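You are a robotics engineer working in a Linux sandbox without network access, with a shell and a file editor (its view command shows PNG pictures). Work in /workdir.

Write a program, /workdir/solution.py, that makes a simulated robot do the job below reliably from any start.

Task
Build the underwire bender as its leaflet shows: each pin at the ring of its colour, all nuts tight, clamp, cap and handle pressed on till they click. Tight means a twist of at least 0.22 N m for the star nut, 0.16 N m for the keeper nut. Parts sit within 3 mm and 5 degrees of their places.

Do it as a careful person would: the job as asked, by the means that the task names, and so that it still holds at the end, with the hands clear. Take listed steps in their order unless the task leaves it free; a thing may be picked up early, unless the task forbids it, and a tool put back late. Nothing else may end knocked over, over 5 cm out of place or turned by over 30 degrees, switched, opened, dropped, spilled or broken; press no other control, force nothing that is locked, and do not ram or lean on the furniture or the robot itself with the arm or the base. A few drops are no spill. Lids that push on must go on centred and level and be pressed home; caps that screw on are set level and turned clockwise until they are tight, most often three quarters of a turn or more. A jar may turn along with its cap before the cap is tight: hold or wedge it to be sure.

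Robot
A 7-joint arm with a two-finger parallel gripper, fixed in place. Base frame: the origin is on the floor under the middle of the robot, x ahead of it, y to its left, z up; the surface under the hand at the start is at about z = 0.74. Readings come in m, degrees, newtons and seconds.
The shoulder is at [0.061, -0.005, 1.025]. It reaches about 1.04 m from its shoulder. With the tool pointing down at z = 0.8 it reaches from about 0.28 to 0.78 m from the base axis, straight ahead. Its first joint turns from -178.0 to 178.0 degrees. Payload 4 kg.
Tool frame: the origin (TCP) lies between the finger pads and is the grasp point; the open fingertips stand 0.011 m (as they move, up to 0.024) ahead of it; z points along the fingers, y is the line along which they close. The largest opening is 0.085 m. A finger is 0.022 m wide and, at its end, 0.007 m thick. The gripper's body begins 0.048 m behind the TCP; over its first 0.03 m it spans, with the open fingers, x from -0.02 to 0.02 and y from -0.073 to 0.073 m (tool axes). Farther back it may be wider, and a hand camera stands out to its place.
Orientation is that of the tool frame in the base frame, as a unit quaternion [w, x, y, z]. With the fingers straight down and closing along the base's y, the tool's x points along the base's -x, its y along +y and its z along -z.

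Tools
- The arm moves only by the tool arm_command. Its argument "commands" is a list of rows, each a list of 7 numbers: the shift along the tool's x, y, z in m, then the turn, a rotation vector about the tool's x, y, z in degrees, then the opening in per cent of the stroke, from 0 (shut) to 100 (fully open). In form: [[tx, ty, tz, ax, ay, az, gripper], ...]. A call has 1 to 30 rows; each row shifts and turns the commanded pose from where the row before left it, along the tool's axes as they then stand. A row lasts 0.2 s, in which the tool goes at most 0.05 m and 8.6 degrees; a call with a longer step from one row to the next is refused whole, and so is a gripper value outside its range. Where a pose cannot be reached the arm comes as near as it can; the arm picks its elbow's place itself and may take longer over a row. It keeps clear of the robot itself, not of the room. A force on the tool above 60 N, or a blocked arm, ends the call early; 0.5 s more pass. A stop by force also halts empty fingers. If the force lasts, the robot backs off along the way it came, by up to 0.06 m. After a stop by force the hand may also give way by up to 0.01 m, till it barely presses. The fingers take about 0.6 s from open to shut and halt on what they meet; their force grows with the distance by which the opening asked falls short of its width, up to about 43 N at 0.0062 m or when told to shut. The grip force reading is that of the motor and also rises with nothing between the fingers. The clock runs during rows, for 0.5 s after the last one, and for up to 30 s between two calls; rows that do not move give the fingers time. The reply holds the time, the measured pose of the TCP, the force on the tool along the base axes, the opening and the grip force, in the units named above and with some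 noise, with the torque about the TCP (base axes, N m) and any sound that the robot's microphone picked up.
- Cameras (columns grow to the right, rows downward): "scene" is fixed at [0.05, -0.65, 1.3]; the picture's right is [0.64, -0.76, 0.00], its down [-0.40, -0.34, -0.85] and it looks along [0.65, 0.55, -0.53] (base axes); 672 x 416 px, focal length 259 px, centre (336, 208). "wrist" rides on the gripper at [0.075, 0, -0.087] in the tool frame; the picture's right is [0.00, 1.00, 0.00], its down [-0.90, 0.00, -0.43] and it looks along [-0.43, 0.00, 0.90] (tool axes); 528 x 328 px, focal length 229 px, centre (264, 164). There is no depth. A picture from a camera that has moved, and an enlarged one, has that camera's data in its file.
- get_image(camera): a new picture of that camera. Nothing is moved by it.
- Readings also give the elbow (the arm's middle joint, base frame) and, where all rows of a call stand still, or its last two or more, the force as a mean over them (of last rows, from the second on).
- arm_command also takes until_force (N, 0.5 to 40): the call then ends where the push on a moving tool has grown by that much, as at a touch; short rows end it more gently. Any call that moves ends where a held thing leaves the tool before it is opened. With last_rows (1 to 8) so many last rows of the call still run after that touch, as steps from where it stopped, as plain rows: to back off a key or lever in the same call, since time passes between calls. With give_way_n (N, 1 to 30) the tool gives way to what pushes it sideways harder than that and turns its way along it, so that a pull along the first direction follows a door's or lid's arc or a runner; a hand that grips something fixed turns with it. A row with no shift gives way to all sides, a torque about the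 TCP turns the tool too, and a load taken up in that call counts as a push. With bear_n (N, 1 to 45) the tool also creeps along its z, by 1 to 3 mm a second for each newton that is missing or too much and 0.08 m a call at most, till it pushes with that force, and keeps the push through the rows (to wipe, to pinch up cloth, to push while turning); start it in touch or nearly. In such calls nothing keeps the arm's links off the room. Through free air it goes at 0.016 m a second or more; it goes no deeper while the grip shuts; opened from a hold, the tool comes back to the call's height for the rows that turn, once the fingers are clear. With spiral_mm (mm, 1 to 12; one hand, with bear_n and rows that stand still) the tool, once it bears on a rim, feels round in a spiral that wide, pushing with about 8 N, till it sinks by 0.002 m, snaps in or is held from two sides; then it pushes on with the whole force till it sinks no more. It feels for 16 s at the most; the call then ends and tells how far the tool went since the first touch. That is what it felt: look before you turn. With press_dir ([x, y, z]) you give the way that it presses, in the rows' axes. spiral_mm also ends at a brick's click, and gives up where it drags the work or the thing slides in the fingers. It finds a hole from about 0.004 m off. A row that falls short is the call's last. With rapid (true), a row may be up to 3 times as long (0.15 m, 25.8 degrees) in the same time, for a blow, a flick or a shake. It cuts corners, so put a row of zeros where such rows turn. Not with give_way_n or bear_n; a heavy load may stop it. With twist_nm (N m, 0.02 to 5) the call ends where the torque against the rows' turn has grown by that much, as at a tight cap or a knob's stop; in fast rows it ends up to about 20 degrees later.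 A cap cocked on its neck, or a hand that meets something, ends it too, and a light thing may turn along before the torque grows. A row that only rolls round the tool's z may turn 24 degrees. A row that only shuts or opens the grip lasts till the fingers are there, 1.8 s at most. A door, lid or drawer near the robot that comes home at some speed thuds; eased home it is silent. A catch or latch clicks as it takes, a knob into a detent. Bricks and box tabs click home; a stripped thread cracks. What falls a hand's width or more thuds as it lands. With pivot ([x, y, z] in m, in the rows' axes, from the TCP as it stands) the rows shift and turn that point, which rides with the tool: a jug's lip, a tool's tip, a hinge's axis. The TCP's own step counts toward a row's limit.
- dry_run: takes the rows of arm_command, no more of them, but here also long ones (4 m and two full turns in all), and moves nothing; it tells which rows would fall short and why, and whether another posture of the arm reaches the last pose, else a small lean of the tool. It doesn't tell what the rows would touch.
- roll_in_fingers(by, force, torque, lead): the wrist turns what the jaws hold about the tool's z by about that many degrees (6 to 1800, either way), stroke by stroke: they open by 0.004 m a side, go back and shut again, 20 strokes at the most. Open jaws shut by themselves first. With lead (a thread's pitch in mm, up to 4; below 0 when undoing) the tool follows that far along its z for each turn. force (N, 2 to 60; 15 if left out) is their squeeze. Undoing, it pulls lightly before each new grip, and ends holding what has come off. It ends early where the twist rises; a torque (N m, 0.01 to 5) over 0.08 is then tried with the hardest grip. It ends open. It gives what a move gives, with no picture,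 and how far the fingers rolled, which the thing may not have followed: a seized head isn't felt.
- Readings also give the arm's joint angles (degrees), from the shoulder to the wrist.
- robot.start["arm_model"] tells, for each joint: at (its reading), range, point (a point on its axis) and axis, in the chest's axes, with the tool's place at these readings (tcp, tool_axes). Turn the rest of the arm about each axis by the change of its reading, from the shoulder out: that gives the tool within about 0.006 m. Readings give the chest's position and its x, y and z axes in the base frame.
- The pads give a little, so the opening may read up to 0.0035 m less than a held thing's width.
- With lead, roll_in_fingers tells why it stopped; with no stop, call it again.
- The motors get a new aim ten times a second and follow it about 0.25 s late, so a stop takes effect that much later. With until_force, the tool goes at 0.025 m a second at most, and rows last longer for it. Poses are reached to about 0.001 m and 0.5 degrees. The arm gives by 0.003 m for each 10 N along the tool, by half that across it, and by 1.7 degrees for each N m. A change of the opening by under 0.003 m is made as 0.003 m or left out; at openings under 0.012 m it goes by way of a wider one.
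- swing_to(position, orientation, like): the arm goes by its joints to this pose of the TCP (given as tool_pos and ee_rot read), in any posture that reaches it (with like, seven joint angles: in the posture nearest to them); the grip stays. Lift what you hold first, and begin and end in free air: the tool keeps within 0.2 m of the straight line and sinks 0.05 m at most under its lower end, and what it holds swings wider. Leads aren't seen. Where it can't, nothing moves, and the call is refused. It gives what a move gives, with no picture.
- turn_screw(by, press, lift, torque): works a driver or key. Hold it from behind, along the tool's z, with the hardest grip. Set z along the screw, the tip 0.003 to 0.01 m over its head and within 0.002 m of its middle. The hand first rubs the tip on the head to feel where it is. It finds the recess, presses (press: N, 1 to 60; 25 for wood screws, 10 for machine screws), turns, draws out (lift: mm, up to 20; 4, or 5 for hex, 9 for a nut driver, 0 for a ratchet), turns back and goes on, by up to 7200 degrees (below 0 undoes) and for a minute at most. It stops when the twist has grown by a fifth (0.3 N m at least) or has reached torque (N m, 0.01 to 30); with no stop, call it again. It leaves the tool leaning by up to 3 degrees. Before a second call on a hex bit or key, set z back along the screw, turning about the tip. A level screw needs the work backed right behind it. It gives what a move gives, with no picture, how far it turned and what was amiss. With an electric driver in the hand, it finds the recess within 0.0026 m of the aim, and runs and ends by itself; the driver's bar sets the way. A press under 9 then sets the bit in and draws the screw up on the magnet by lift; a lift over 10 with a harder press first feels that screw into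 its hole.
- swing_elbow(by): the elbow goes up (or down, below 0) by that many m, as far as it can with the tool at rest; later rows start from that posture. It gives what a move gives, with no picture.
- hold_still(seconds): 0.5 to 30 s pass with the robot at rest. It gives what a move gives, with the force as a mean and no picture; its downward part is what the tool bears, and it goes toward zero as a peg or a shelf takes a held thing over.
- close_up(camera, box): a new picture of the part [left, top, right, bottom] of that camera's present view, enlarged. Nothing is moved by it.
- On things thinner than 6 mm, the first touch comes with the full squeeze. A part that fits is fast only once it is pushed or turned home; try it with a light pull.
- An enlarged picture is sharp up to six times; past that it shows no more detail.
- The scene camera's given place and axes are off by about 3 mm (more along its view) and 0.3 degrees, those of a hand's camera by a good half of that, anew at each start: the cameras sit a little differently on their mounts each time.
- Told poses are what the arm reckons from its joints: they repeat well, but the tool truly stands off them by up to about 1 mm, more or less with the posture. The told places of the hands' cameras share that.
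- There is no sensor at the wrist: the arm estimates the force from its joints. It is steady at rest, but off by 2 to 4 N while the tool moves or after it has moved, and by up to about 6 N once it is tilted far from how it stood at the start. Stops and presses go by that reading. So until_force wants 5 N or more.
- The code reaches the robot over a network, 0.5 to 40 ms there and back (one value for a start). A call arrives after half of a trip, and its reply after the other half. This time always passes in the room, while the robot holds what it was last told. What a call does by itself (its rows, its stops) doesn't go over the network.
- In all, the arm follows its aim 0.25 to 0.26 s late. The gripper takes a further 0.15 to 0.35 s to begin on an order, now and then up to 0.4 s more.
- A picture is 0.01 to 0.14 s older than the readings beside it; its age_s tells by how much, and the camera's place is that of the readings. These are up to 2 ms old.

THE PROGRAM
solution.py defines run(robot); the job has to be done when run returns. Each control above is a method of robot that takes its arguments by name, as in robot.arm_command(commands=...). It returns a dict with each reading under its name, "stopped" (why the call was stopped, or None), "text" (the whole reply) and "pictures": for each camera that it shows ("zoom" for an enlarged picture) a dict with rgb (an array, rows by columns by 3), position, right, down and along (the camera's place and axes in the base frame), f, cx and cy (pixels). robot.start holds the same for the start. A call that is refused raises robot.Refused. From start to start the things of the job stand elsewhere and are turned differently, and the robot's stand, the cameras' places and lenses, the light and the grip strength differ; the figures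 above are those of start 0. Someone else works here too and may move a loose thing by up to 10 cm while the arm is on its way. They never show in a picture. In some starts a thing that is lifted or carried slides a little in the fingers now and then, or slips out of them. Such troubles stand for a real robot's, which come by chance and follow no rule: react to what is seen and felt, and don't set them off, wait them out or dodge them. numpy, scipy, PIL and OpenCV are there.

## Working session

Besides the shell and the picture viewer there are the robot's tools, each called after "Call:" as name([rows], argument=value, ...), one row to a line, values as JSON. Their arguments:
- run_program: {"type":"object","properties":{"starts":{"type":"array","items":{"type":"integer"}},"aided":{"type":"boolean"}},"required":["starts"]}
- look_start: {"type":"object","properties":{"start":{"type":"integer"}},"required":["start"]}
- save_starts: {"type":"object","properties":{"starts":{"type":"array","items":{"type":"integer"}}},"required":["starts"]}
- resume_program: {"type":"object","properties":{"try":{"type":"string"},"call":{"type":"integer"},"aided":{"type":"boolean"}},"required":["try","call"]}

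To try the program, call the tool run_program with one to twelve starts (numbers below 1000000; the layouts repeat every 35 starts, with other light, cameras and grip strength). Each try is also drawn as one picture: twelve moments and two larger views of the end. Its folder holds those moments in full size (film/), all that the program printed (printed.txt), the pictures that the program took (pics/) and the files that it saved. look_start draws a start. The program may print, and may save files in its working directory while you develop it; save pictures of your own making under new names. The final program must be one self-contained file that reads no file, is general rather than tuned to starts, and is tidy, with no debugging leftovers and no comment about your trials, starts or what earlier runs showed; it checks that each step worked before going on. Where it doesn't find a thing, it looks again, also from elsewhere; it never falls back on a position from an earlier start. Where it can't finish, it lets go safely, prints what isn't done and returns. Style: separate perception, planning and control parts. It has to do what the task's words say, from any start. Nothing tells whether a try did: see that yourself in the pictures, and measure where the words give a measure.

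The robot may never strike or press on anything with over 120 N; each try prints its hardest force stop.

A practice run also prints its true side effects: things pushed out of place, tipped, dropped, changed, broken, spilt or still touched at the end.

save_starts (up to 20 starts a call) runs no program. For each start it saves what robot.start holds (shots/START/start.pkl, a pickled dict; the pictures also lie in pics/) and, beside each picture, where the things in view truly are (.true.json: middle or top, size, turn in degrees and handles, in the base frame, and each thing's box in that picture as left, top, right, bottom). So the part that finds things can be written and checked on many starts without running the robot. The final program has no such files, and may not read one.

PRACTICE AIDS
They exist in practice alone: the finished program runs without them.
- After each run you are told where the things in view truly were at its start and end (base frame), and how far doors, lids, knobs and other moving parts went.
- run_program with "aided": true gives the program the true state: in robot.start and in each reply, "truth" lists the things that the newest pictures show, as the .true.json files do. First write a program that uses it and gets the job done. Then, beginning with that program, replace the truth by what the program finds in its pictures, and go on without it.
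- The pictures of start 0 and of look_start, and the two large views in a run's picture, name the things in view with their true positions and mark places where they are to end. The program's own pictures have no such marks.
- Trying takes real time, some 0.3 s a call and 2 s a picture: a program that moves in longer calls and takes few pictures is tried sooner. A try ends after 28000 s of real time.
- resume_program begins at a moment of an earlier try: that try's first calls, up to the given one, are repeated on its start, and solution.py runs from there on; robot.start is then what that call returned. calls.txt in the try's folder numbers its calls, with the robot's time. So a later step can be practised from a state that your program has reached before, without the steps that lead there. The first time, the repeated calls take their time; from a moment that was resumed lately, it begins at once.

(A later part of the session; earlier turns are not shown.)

```bash
cd /workdir && cat src/d_scene.py
```

```text
def tint_of(rgb, white):
    """Lightness, redness and yellowness of colours, against the colour of the bench."""
    tones = np.sqrt((rgb + 4.0) / (np.asarray(white, np.float32) + 4.0))
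    red, green, blue = tones[..., 0], tones[..., 1], tones[..., 2]
    lightness = (red + green + blue) / 3.0
    return np.stack([lightness, (red - green) / (lightness + 0.3), ((red + green) / 2.0 - blue) / (lightness + 0.3)], -1)


def likeness(tints, wanted):
    """From 0 to 1: how well colours match an entry of TINTS."""
    lightness, leeway, *hue = wanted
    hue_leeway = 0.009 + 0.25 * np.hypot(*hue)
    misfit = ((tints[..., 0] - lightness) / leeway) ** 2 + ((tints[..., 1:] - hue) ** 2).sum(-1) / hue_leeway ** 2
    return np.exp(-0.5 * misfit).astype(np.float32)


def bench_colour(views, plate):
    """The usual colour of the bench top round the plate."""
    x, y = np.mgrid[-0.4:0.4:0.01, -0.2:0.1:0.01].reshape(2, -1)
    points = np.column_stack([x, y, np.full(len(x), -PLATE_THICKNESS)])
    points = carry(plate, points[((points < PLATE.box[0] - 0.02) | (points > PLATE.box[1] + 0.02))[:, :2].any(1)])
    return np.median(np.vstack([sample(view.rgb, view.project(points[view.shows(points)])) for view in views]), 0)


def colour_support(views, white, name, pose):
    """How well the visible surface of a part at that pose has the part's colour."""
    shape, found = SHAPES[name], []
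    for view in views:
        points = shape.spots[~shape.blocks(shape.spots, carry(inverse(pose), view.eye), 0.8 * MM)]
        points = carry(pose, points)
        pixels = view.project(points[view.shows(points)])
        found.append(likeness(tint_of(sample(view.smooth, pixels), white), TINTS[name]))
    found = np.concatenate(found)
    return float(found.sum() / (len(found) + 10.0))


def attitudes(name, tumbled):
    """Poses in which a thing may rest on a level floor, with its middle over the origin."""
    shape, rotations = SHAPES[name], [np.eye(3)]
    if name == "leaflet":
        return [frame(3.5 * MM * UP, turn("x", 90.0 - LEAFLET_LEAN))]
    if shape.is_round and (tumbled or shape.size[2] > 2.0 * shape.size[0]):
        rotations.append(turn("y", 90.0))
    if tumbled and name not in REVERSIBLE:
        rotations.append(turn("y", 180.0))
    return [frame(-(rotation @ shape.middle) + np.abs(rotation[2]) @ shape.size / 2.0 * UP, rotation) for rotation in rotations]


def resting_freedom(shape, pose, spread):
    """How a resting part's pose may differ from a guess: level things stay level, lying ones may lean."""
    if shape.is_round and abs(pose[2, 2]) > 0.9:
        return on_bench(spread, 0.0, 0.6 * MM)
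    if shape.is_round:
        return on_bench(spread, 6.0, spread) + freedoms(turns=[8.0 * unit(np.cross(pose[:3, 2], UP))])
    return on_bench(spread, 4.0, 0.6 * MM)


def plan_outline(shape, rest, step):
    """Points and tangents of the edges that a resting thing shows from above, at their commonest height."""
    points, tangents = shape.edges(carry(inverse(rest), 10.0 * UP), step)
    points, tangents = carry(rest, points), tangents @ rest[:3, :3].T
    beside = cKDTree(points[:, :2]).query_ball_point(points[:, :2], 1.5 * MM + step)
    topmost = np.array([points[others, 2].max() for others in beside]) < points[:, 2] + 3.0 * MM
    near = (np.abs(points[:, 2, None] - points[:, 2]) < 3.0 * MM) & topmost & (points[:, 2] < 0.1)
    main = near[near.sum(1).argmax()]
    return points[main], tangents[main]


@dataclass(eq=False)
class Sighting:
    score: float
    name: str
    pose: np.ndarray


def rate(views, white, name, pose, spread=3.0 * MM, reach=3.0):
    """A guess fitted to the pictures and rated by its edges and its colour."""
    shape = SHAPES[name]
    views = [view for view in views if view.shows(carry(pose, shape.spots[:20])).any()]
    if not views:
        return Sighting(0.0, name, pose)
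    pose = align(views, shape, pose, resting_freedom(shape, pose, spread), reach)
    return Sighting(edge_support(views, shape, pose) * colour_support(views, white, name, pose) ** 0.5, name, pose)


class Finder:
    """Looks for things of known shape and colour in a few views of a patch of the bench."""

    def __init__(self, views, bench, low, high):
        self.views, self.bench = views, bench
        self.charts = [Chart(bench.origin, low, high, cell) for cell in (1.5 * MM, 3.0 * MM)]
        self.tints = [tint_of(view.smooth, bench.white) for view in views]

    def colour(self, chart, tint, level):
        """From 0 to 1 for each cell: whether all views show that colour at that height."""
        layers = (chart.lay(view, np.log1p(8.0 * likeness(tints, tint)), level) for view, tints in zip(self.views, self.tints))
        return np.expm1(chart.merge(self.views, layers, level, 0.001)) / 8.0

    def _guesses(self, name, rest, floor, count):
        """Poses at which the outline and the colour of a thing seen from above match best."""
        shape, rest = SHAPES[name], shifted(rest, floor * UP)
        chart = self.charts[int(shape.size.max() > 0.06)]
        points, tangents = plan_outline(shape, rest, chart.cell / 2.0)
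        level, body = points[:, 2].mean(), carry(rest, shape.spots)
        grain, colour = chart.grain(self.views, level), self.colour(chart, TINTS[name], level - 2.0 * MM)
        turns = 1 if shape.is_round and abs(rest[2, 2]) > 0.9 else int(4.5 * np.abs(points[:, :2]).max() / chart.cell)
        best, yaws = np.zeros(chart.size[::-1], np.float32), np.zeros(chart.size[::-1], np.float32)
        for yaw in np.arange(turns) * 360.0 / turns:
            rotation = turn("z", yaw)
            score = 0.1 + answer(grain, stencil(points @ rotation.T, tangents @ rotation.T, chart.cell))
            score *= 0.05 + np.maximum(cv2.filter2D(colour, -1, footprint(body @ rotation.T, chart.cell)), 0.0)
            yaws[score > best] = yaw
            best = np.maximum(best, score)
        best *= ndimage.binary_dilation(np.abs(self.bench.floors(chart) - floor) < MM, iterations=2)
        return [frame(chart.points(cell), chart.origin[:3, :3] @ turn("z", yaws[cell[::-1]])) @ rest
                for cell in peaks(best, count, 5)]

    def sightings(self, name, floors, tumbled, count):
        guesses = [guess for floor in floors for rest in attitudes(name, tumbled)
                   for guess in self._guesses(name, rest, floor, count)]
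        if not guesses:
            return []
        found = [rate(self.views, self.bench.white, name, guess) for guess in guesses]
        best = max(found, key=lambda sighting: sighting.score).pose
        if SHAPES[name].is_round and abs(best[2, 2]) < 0.9:
            found += [rate(self.views, self.bench.white, name, guess) for guess in leaning(SHAPES[name], best)]
        return found

    def bench_top(self):
        """Corners of the area that has the bench's colour."""
        chart = self.charts[1]
        plain = ndimage.binary_opening(self.colour(chart, BENCH_TINT, 0.0) > 0.4, iterations=2)
        return chart.points(cv2.convexHull(np.argwhere(plain)[:, ::-1].astype(np.int32))[:, 0])

    def clutter(self):
        """Points on whatever stands on the bench and is none of the known things.

        A column is solid up to the height at which some view sees past it, to the bench or to a known thing.
        """
        chart, behind = self.charts[1], []
        for view, tints in zip(self.views, self.tints):
            plain = (np.hypot(tints[..., 1], tints[..., 2]) < 0.035) & (tints[..., 0] > 0.62)
            mask = (plain | (likeness(tints, TAPE_TINT) > 0.3)).astype(np.float32)
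            for points in [carry(self.bench.plate, PLATE.surface)] + [part.points for part in self.bench.located()]:
                points = points[carry(inverse(view.pose), points)[:, 2] > 0.02]
                if len(points):
                    outline = cv2.convexHull(np.round(view.project(points)).astype(np.int32))
                    cv2.fillConvexPoly(mask, outline, 1.0)
                    cv2.polylines(mask, [outline], True, 1.0, 7)
            behind.append(cv2.medianBlur(mask, 5) * view.clear)
        solid = ndimage.binary_erosion(self.bench.floors(chart) == 0.0, iterations=2, border_value=1)
        found = []
        for level in np.arange(4.0 * MM, 0.15, 5.0 * MM):
            seen = sum(chart.lay(view, view.clear, level) > 0.99 for view in self.views)
            free = sum(chart.lay(view, mask, level) > 0.5 for view, mask in zip(self.views, behind))
            above = solid & (free == 0) & (seen > 0)
            shell = solid & ~ndimage.binary_erosion(above) if found else above & False
            found.append(chart.points(np.argwhere(shell)[:, ::-1], level - 5.0 * MM))
            solid = above
        return np.vstack(found)


def leaning(shape, pose):
    """Guesses for a lying thing that may rest with one end on something."""
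    middle, side = carry(pose, shape.middle), unit(np.cross(pose[:3, 2], UP))
    slopes = np.radians([-40.0, -20.0, 20.0, 40.0])
    return [nudged(pose, np.array([*(abs(np.sin(slope)) * shape.size[2] / 2.0 * UP), *(slope * side)]), middle) for slope in slopes]


class Bench:
    """What is known of the bench and of the things on it."""
    SURE = 0.28

    def __init__(self, plate, white):
        self.plate, self.white = plate, white
        self.origin = shifted(plate, -PLATE_THICKNESS * UP)
        self.z = self.origin[2, 3]
        self.parts = [Part("leaflet"), Part("pin rack")] + [Part(step.name) for step in STEPS]
        self.top, self.clutter, self.mistakes = None, np.empty((0, 3)), []

    def located(self):
        return [part for part in self.parts if part.pose is not None]

    def obstacles(self, without=None):
        return np.vstack([carry(self.plate, PLATE.surface), self.clutter,
                          *[part.points for part in self.located() if part is not without]])

    def floors(self, chart):
        """For each cell the height at which a thing would rest there; negative where none can."""
        floors = np.full(chart.size[::-1], -1.0, np.float32)
        chart.fill(floors, self.top, 0.0)
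        chart.fill(floors, carry(self.plate, PLATE.surface), PLATE_THICKNESS)
        for part in self.located():
            if part.name == "pin rack":
                chart.fill(floors, part.points, RACK_HOLE_FLOOR)
            elif not part.seated:
                chart.fill(floors, part.points, -1.0)
        return floors

    def screen(self, view, without=None):
        """Tells a view which known things may hide others."""
        view.screens[1:] = [(PLATE, self.plate)] + [(part.shape, part.pose) for part in self.located() if part is not without]
        return view

    def plausible(self, sighting):
        """A sighting's score, lowered far from the plate; 0 inside a known thing or where it proved wrong."""
        shape = SHAPES[sighting.name]
        middle, points = carry(sighting.pose, shape.middle), carry(sighting.pose, shape.spots)
        if any(name == sighting.name and np.linalg.norm(place - middle) < 8.0 * MM for name, place in self.mistakes):
            return 0.0
        for other, pose in [(PLATE, self.plate)] + [(part.shape, part.pose) for part in self.located()]:
            inside = other.contains(carry(inverse(pose), points), MM).mean()
            if inside > 0.15 or np.linalg.norm(carry(pose, other.middle) - middle) < 10.0 * MM:
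                return 0.0
        return sighting.score * np.interp(abs(carry(inverse(self.plate), middle)[0]), (0.42, 0.5), (1.0, 0.6))

    def find_missing(self, finder, tumbled=False):
        """Looks for all things whose place is unknown, the most striking ones first."""
        for names in [[name] for name in TINTS if name not in LOOK_ALIKES] + [LOOK_ALIKES]:
            missing = [part for part in self.parts if part.name in names and part.pose is None]
            for view in finder.views:
                self.screen(view)
            found = []
            for name in {part.name for part in missing}:
                floors = [0.0, PLATE_THICKNESS] if tumbled else [0.0]
                floors = (floors if tumbled else []) + [RACK_HOLE_FLOOR] if "stop pin" in name else floors
                found += finder.sightings(name, floors, tumbled, 12 if name in LOOK_ALIKES + ("leaflet",) else 5)
            while missing:
                found = [sighting for sighting in found if any(part.name == sighting.name for part in missing)]
                best = max(found, key=self.plausible, default=None)
                if best is None or self.plausible(best) < self.SURE:
                    break
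                part = next(part for part in missing if part.name == best.name)
                part.pose, part.score = best.pose, best.score
                missing.remove(part)
```

```bash
cd /workdir && cat src/e_plan.py src/f_grasp.py src/g_control.py
```

```text
# ======================================================================== planning

def tool_rotation(azimuth, tilt=0.0, roll=0.0):
    """Fingers down with the camera toward the azimuth; a positive tilt leans the fingers that way."""
    return turn("z", azimuth) @ turn("y", -tilt) @ turn("x", 180.0 + roll)


def tool_angles(pose):
    azimuth, pitch, roll = Rotation.from_matrix(pose[:3, :3] @ turn("x", 180.0)).as_euler("ZYX", degrees=True)
    return np.array([azimuth, -pitch, roll])


class Reach:
    """The arm's kinematics in its elbow-up posture."""

    def __init__(self, start):
        chest = frame(start["chest position"], np.array(start["chest axes"]).T)
        points = carry(chest, start["arm_model"]["point"])
        self.shoulder = np.array([*points[0, :2], points[1, 2]])
        self.upper, self.fore = np.linalg.norm(points[3] - points[1]), np.linalg.norm(points[5] - points[3])
        self.hand = np.linalg.norm(carry(chest, start["arm_model"]["tcp"]) - points[5])

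    def bearing(self, point):
        return np.degrees(np.arctan2(point[1] - self.shoulder[1], point[0] - self.shoulder[0]))

    def radius(self, point):
        return np.linalg.norm(np.asarray(point)[..., :2] - self.shoulder[:2], axis=-1)

    def joints(self, poses):
        """Joint angles for an array of tool poses; the elbow's is negative where they are too far."""
        poses = np.asarray(poses)
        wrist = poses[:, :3, 3] - self.hand * poses[:, :3, 2] - self.shoulder
        span, a, b = np.linalg.norm(wrist, axis=1), self.upper, self.fore
        base = np.arctan2(wrist[:, 1], wrist[:, 0])
        elbow = np.arccos(np.clip((span ** 2 - a * a - b * b) / (2 * a * b), -1.0, 1.0))
        shoulder = np.arccos(wrist[:, 2] / span) - np.arctan2(b * np.sin(elbow), a + b * np.cos(elbow))
        forearm = Rotation.from_euler("ZY", np.column_stack([base, shoulder + elbow])).as_matrix()
        rest = forearm.transpose(0, 2, 1) @ poses[:, :3, :3] @ turn("z", 180.0)
        return np.degrees(np.column_stack([
            base, shoulder, 0.0 * base, np.where(span < a + b, elbow, -1.0), -np.arctan2(rest[:, 1, 2], rest[:, 0, 2]),
            np.arccos(np.clip(rest[:, 2, 2], -1.0, 1.0)), -np.arctan2(rest[:, 2, 1], -rest[:, 2, 0])]))

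    def slack(self, poses):
        """Degrees left to the nearest joint limit or singular posture."""
        q = self.joints(poses)
        return np.min([170.0 - np.abs(q[:, 0]), q[:, 3] - 14.0, 141.0 - q[:, 3], 130.0 - np.abs(q[:, 4]),
                       q[:, 5] - 12.0, 114.0 - q[:, 5], 166.0 - np.abs(q[:, 6])], axis=0)

    def blend(self, start, goal, inward=0.0):
        """Poses along a line that bows inward by that much; the wrist turns the way that stays inside its range."""
        ends = [tool_angles(pose) for pose in (start, goal)]
        for angles, pose in zip(ends, (start, goal)):
            bearing = self.bearing(pose[:3, 3])
            angles[0] = bearing + wrapped(angles[0] - bearing)
        way = goal[:3, 3] - start[:3, 3]
        bow = inward * unit((self.shoulder - start[:3, 3] - way / 2.0) * (1.0, 1.0, 0.0))
        count = int(max((np.linalg.norm(way) + 2.0 * inward) / 0.02, np.linalg.norm(ends[1] - ends[0]) / 4.0)) + 1
        return [frame(start[:3, 3] + share * way + 4.0 * share * (1.0 - share) * bow,
                      tool_rotation(*(ends[0] + share * (ends[1] - ends[0])))) for share in np.arange(1, count + 1) / count]


FINGER_GAP = 4.0 * MM
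HOVER = 50.0 * MM
TILTS = (0, 10, -10, 20, -20, 30, -30, 35, -35, 40, -40, 45, -45, 50, 55)


def hand_boxes(*openings):
    """Rows of (low corner, high corner) in the tool frame."""
    boxes = np.array([box for opening in openings for box in finger_boxes(opening)] + BODY_BOXES) * MM
    return np.stack([boxes[:, 0::2], boxes[:, 1::2]], 1)


def load_box(shape, hold):
    points = carry(hold, shape.surface)
    return np.array([[points.min(0), points.max(0)]])


def spans(tool, boxes):
    """Lowest and highest coordinates of each box in the base frame."""
    middles, halves = carry(tool, boxes.mean(1)), (boxes[:, 1] - boxes[:, 0]) / 2.0 @ np.abs(tool[:3, :3]).T
    return middles - halves, middles + halves


def clearance(tool, boxes, points, limit, above=-np.inf):
    """Least distance, up to the limit, from the boxes to those points that stand above a height."""
    low, high = spans(tool, boxes)
    least, most = low.min(0) - limit, high.max(0) + limit
    points = points[points[:, 2] > max(least[2], above)]
    points = points[((points > least) & (points < most)).all(1)]
    local, found = carry(inverse(tool), points).astype(np.float32), limit
    for box, bottom in zip(boxes.astype(np.float32), low[:, 2]):
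        near = local[points[:, 2] > bottom - limit]
        if len(near):
            gaps = np.maximum(np.maximum(box[0] - near, near - box[1]), 0.0)
            found = min(found, float(np.sqrt(np.einsum("ij,ij->i", gaps, gaps).min())))
    return found


def pinch_azimuths(pinch, pose):
    """The tool's azimuths at which level jaws meet the faces squarely."""
    if pinch.across is None and abs(pose[2, 2]) > 0.96:
        return np.arange(0.0, 360.0, 10.0)
    across = unit(np.cross(pose[:3, 2], UP)) if pinch.across is None else pose[:3, :3] @ pinch.across
    return heading(across) + np.array([-90.0, 90.0]) if abs(across[2]) < 0.25 else np.empty(0)


def pinch_pose(pinch, pose, azimuth, tilt, floor):
    """The tool's pose for a pinch: the pads cover the faces and stay off the bench."""
    point = carry(pose, np.array(pinch.point) * MM)
    depth = pinch.depth * MM if pose[2, 2] > 0.96 else min(point[2] - floor - 1.5 * MM, 12.0 * MM)
    rotation, tip = tool_rotation(azimuth, tilt), fingertip(pinch.width * MM)
    anchor = rotation @ (-PAD_HALF_WIDTH * np.clip(tilt / 50.0, -1.0, 1.0), 0.0, tip)
    corner = rotation @ (-PAD_HALF_WIDTH * np.sign(tilt), 0.0, tip)
    return frame(point - (anchor[0], anchor[1], depth + corner[2]), rotation)


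def squared_up(hold, pinch):
    """A part's pose in the tool frame once the closing pads have centred and squared it."""
    point = carry(hold, np.array(pinch.point) * MM)
    if pinch.across is None:
        axis = hold[:3, 2]
        step = np.cross(axis, unit(axis * (1.0, 0.0, 1.0)))
    else:
        across = unit(hold[:3, :3] @ pinch.across)
        step = np.cross(across, (0.0, np.sign(across[1]), 0.0))
    return nudged(hold, np.array([0.0, -point[1], 0.0, *step]), point)


@dataclass
class Move:
    """A way to take a part and to set it down."""
    pinch: Pinch
    pick: np.ndarray
    hold: np.ndarray
    place: np.ndarray
    cost: float

    @property
    def opening(self):
        return min(self.pinch.width * MM + 2.0 * FINGER_GAP, STROKE)


class Planner:
    """Chooses grasps, places and routes that the arm can reach and that keep the hand clear."""
    AMPLE, LEAST, ROUTE_GAP = 9.0 * MM, 1.5 * MM, 14.0 * MM

    def __init__(self, reach, bench):
        self.reach, self.bench = reach, bench

    def posture_costs(self, tools, rise):
        """What each pose costs the arm, there and that much higher up."""
        tools = np.array(tools)
        raised = tools.copy()
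        raised[:, 2, 3] += rise
        slack = np.minimum(self.reach.slack(tools), self.reach.slack(raised))
        lean = np.degrees(np.arccos(np.clip(-tools[:, 2, 2], -1.0, 1.0)))
        wrist = self.reach.joints(tools)[:, 6]
        costs = (lean / 12.0) ** 2 + (wrist / 100.0) ** 2 + 0.02 * np.maximum(16.0 - slack, 0.0) ** 2
        return np.where(slack > 0.0, costs, np.inf)

    def crowding(self, tool, boxes, points):
        """What the hand's nearness to other things costs at a grasp."""
        bottoms = spans(tool, boxes)[0][:, 2]
        pads, body = bottoms[:-len(BODY_BOXES)].min(), bottoms[-len(BODY_BOXES):].min()
        gap = clearance(tool, boxes, points, self.AMPLE, min(pads, body - 2.0 * self.AMPLE))
        if body - self.bench.z < 2.0 * self.AMPLE or gap < self.LEAST:
            return np.inf
        return 0.5 * ((self.AMPLE - gap) / MM) ** 2

    def cheapest(self, tools, costs, boxes, points):
        best = (np.inf, None)
        for index in np.argsort(costs):
            if costs[index] >= best[0]:
                break
            total = costs[index] + self.crowding(tools[index], boxes, points)
            if total < best[0]:
                best = (total, tools[index])
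        return best

    def grasps(self, part):
        """(cost, pinch, tool pose) of the grasps within reach, the cheapest first."""
        found = [(pinch, pinch_pose(pinch, part.pose, azimuth, tilt, self.bench.z)) for pinch in PINCHES[part.name]
                 for azimuth in pinch_azimuths(pinch, part.pose) for tilt in TILTS]
        costs = self.posture_costs([tool for _, tool in found], HOVER) if found else []
        return sorted(((cost + pinch.cost, pinch, tool) for cost, (pinch, tool) in zip(costs, found) if cost < np.inf),
                      key=lambda grasp: grasp[0])

    def placing(self, part, pinch, hold, goals, rise, most_lean, points):
        """(cost, tool pose) of the best way to bring a held part to one of the goals, given as (cost, pose)."""
        spins = [flat(0, 0, 0, spin) for spin in (range(0, 360, 10) if part.is_round else [0])]
        tools = np.array([goal @ spin for _, goal in goals for spin in spins]) @ inverse(hold)
        costs = np.repeat([cost for cost, _ in goals], len(spins)) + self.posture_costs(tools, rise)
        costs[(-tools[:, 2, 2] < np.cos(np.radians(most_lean + 0.5))) | (np.abs(tools[:, 2, 1]) > 0.1)] = np.inf
        width = pinch.width * MM
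        return self.cheapest(tools, costs, hand_boxes(width, width + 2.0 * FINGER_GAP), points)

    def move(self, part, goals, rise, most_lean):
        """The cheapest way to take a part to one of the goals, or None."""
        points, own = self.bench.obstacles(part), carry(part.pose, part.shape.surface)
        if not goals:
            return None
        best, known = Move(None, None, None, None, np.inf), {}
        for cost, pinch, tool in self.grasps(part):
            if cost >= best.cost:
                break
            hold = squared_up(inverse(tool) @ part.pose, pinch)
            key = (pinch, *np.round(hold[:3, 2:] if part.is_round else hold[:3], 3).ravel())
            if key not in known:
                known[key] = self.placing(part, pinch, hold, goals, rise, most_lean, points)
            cost, place = cost + known[key][0], known[key][1]
            if cost < best.cost:
                width = pinch.width * MM
                opened = min(width + 2.0 * FINGER_GAP, STROKE)
                cost += self.crowding(tool, hand_boxes(width, opened), points)
                if cost < best.cost and clearance(tool, hand_boxes(opened), own, MM) >= 0.8 * MM:
                    best = Move(pinch, tool, hold, place, cost)
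        return best if best.cost < np.inf else None

    def spots(self, part):
        """(cost, point) of a few free places on the bench where the arm works at ease."""
        grid = np.mgrid[-0.36:0.36:0.012, -0.2:0.12:0.012].reshape(2, -1).T
        points = carry(self.bench.plate, np.column_stack([grid, np.full(len(grid), -PLATE_THICKNESS)]))
        room = cKDTree(self.bench.obstacles(part)[:, :2]).query(points[:, :2], distance_upper_bound=0.2)[0]
        room = np.minimum(room, 0.2) - part.shape.size.max() / 2.0
        costs = (np.maximum(0.045 - room, 0.0) / 0.01) ** 2 + np.linalg.norm(points - part.middle, axis=1) / 0.2
        costs += (np.maximum(np.abs(self.reach.radius(points) - 0.5) - 0.08, 0.0) / 0.02) ** 2
        costs[room < 0.012] = np.inf
        found = []
        while len(found) < 4 and costs.min() < np.inf:
            index = costs.argmin()
            found.append((costs[index], points[index]))
            costs[np.linalg.norm(points - points[index], axis=1) < 0.06] = np.inf
        return found

    def standing(self, part):
        """Goals that stand a part upright on a free place."""
        yaws = [0.0] if part.is_round else np.arange(0.0, 360.0, 15.0)
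        middle = frame(-part.shape.middle * (1.0, 1.0, 0.0))
        return [(cost, flat(*point, yaw) @ middle) for cost, point in self.spots(part) for yaw in yaws]

    def lying(self, part):
        """Goals that lay a round part down so that it can next be taken from its top end and stood up."""
        pinch, points, goals = PINCHES[part.name][0], self.bench.obstacles(part), []
        boxes = hand_boxes(pinch.width * MM + 2.0 * FINGER_GAP)
        for (cost, point), azimuth in itertools.product(self.spots(part), range(0, 360, 20)):
            axes = turn("z", azimuth) @ turn("y", -90.0)
            goal = frame(point + part.shape.size[0] / 2.0 * UP - axes @ part.shape.middle, axes)
            tool = pinch_pose(pinch, goal, azimuth, 45.0, self.bench.z)
            cost += self.posture_costs([tool], HOVER)[0]
            if cost < np.inf:
                goals.append((cost + self.crowding(tool, boxes, points), goal))
        return [goal for goal in goals if goal[0] < np.inf]

    def route(self, start, goal, boxes, without=None):
        """Waypoints up, across and down, as low as keeps the hand and its load clear."""
        points = self.bench.obstacles(without)
        floor = self.bench.z + self.ROUTE_GAP - min(spans(frame(rotation=end[:3, :3]), boxes)[0][:, 2].min() for end in (start, goal))
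        lowest = max(start[2, 3], goal[2, 3], floor)
        for rise, inward in itertools.product((0.0, 0.015, 0.03, 0.05, 0.08, 0.12, 0.2), (0.0, 0.06, 0.14)):
            ends = [shifted(end, (lowest + rise - end[2, 3]) * UP) for end in (start, goal)]
            across = self.reach.blend(*ends, inward)
            if self.reach.slack(ends + across).min() > min(0.0, self.reach.slack([start, goal]).min()) - 4.0 and all(
                    clearance(tool, boxes, points, self.ROUTE_GAP) >= self.ROUTE_GAP for tool in across):
                return [ends[0], *across, goal]
        raise Trouble("there is no clear way for the hand")

# ======================================================================== control

class Arm:
    """The robot's controls, in terms of tool poses in the base frame."""
    ROW_SHIFT, ROW_TURN, ROWS = 0.045, 8.2, 30

    def __init__(self, robot):
        self.robot = robot
        self.mount = MOUNT
        self.opening = STROKE
        self.sounds = []
        self._read(robot.start)
        self.aim = self.pose
        picture = robot.start["pictures"]["wrist"]
        self.focal, self.frame_size = picture["f"], np.array(picture["rgb"].shape[1::-1], float)

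    def _read(self, reply):
        w, x, y, z = reply["ee_rot"]
        self.pose = frame(reply["tool_pos"], Rotation.from_quat([x, y, z, w]).as_matrix())
        self.width, self.force = reply["grip_width"], np.array(reply["force"])
        self.joints, self.stopped, self.reply = reply["joint angles"], reply["stopped"], reply

    def call(self, control, **arguments):
        try:
            reply = getattr(self.robot, control)(**arguments)
        except self.robot.Refused as refusal:
            raise Trouble(f"{control} was refused: {refusal}") from refusal
        if "tool_pos" in reply:
            self._read(reply)
        return reply

    def _row(self, shift=(0.0, 0.0, 0.0), rotation=(0.0, 0.0, 0.0)):
        return [float(value) for value in (*shift, *rotation, 100.0 * self.opening / STROKE)]

    def _rows(self, waypoints, pace):
        """Rows through the waypoints, with the pose that each leads to; short hops are joined."""
        rows, at = [], self.aim
        for index, goal in enumerate(waypoints):
            if len(waypoints) > index + 1 and self._on_the_way(at, goal, waypoints[index + 1], pace):
                continue
            distance, angle = gap_between(at, goal)
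            count = max(int(np.ceil(max(distance / pace, angle / self.ROW_TURN))), 1)
            shift = (goal[:3, 3] - at[:3, 3]) / count
            rotation = Rotation.from_matrix(at[:3, :3].T @ goal[:3, :3]).as_rotvec() / count
            for _ in range(count):
                row = self._row(at[:3, :3].T @ shift, np.degrees(rotation))
                at = frame(at[:3, 3] + shift, at[:3, :3] @ cv2.Rodrigues(rotation)[0])
                rows.append((row, at))
        return rows

    def _on_the_way(self, at, via, goal, pace):
        distance, angle = gap_between(at, goal)
        detour = gap_between(at, via)[0] + gap_between(via, goal)[0] - distance
        return distance < pace and angle < self.ROW_TURN and detour < 0.1 * MM

    def follow(self, waypoints, rest=3, pace=ROW_SHIFT, **options):
        """Moves through the waypoints and rests; tells whether it came to the end of them."""
        rows = self._rows(waypoints, pace)
        rows += [(self._row(), rows[-1][1] if rows else self.aim)] * rest
        for first in range(0, len(rows), self.ROWS):
            batch = rows[first:first + self.ROWS]
            self.call("arm_command", commands=[row for row, _ in batch], **options)
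            self.aim = batch[-1][1]
            if self.stopped:
                self.aim = self.pose
                return False
        return True

    def glide(self, waypoints, rest=3):
        """A move through free air, after which the reckoned aim is trimmed to the readings."""
        if not self.follow(waypoints, rest):
            raise Trouble(f"a free move was stopped: {self.stopped}")
        distance, angle = gap_between(self.aim, self.pose)
        if rest and (distance > 1.2 * MM or angle > 0.8):
            self.aim = self.pose

    def swing(self, pose, joints):
        x, y, z, w = Rotation.from_matrix(pose[:3, :3]).as_quat()
        self.call("swing_to", position=[float(v) for v in pose[:3, 3]], orientation=[float(v) for v in (w, x, y, z)],
                  like=[float(v) for v in joints])
        self.aim = self.pose

    def grip(self, opening):
        self.opening = float(np.clip(opening, 0.0, STROKE))
        self.call("arm_command", commands=[self._row()])

    def look(self, point=None, span=None):
        """A wrist picture; with a point and a span (m), enlarged to show that much around it."""
        zoom, size = 1.0, self.frame_size
        if span is not None:
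            local = carry(inverse(self.pose @ self.mount), point)
            zoom = float(np.clip(size[1] * local[2] / (self.focal * span), 1.0, 6.0))
        if zoom > 1.1:
            half = size / zoom / 2.0
            middle = np.clip(size / 2.0 + self.focal * local[:2] / local[2], half, size - half)
            box = [float(value) for value in (*(middle - half), *(middle + half))]
            picture = self.call("close_up", camera="wrist", box=box)["pictures"]["zoom"]
        else:
            picture = self.call("get_image", camera="wrist")["pictures"]["wrist"]
        return View(picture, self.pose, self.mount, self.width)
```

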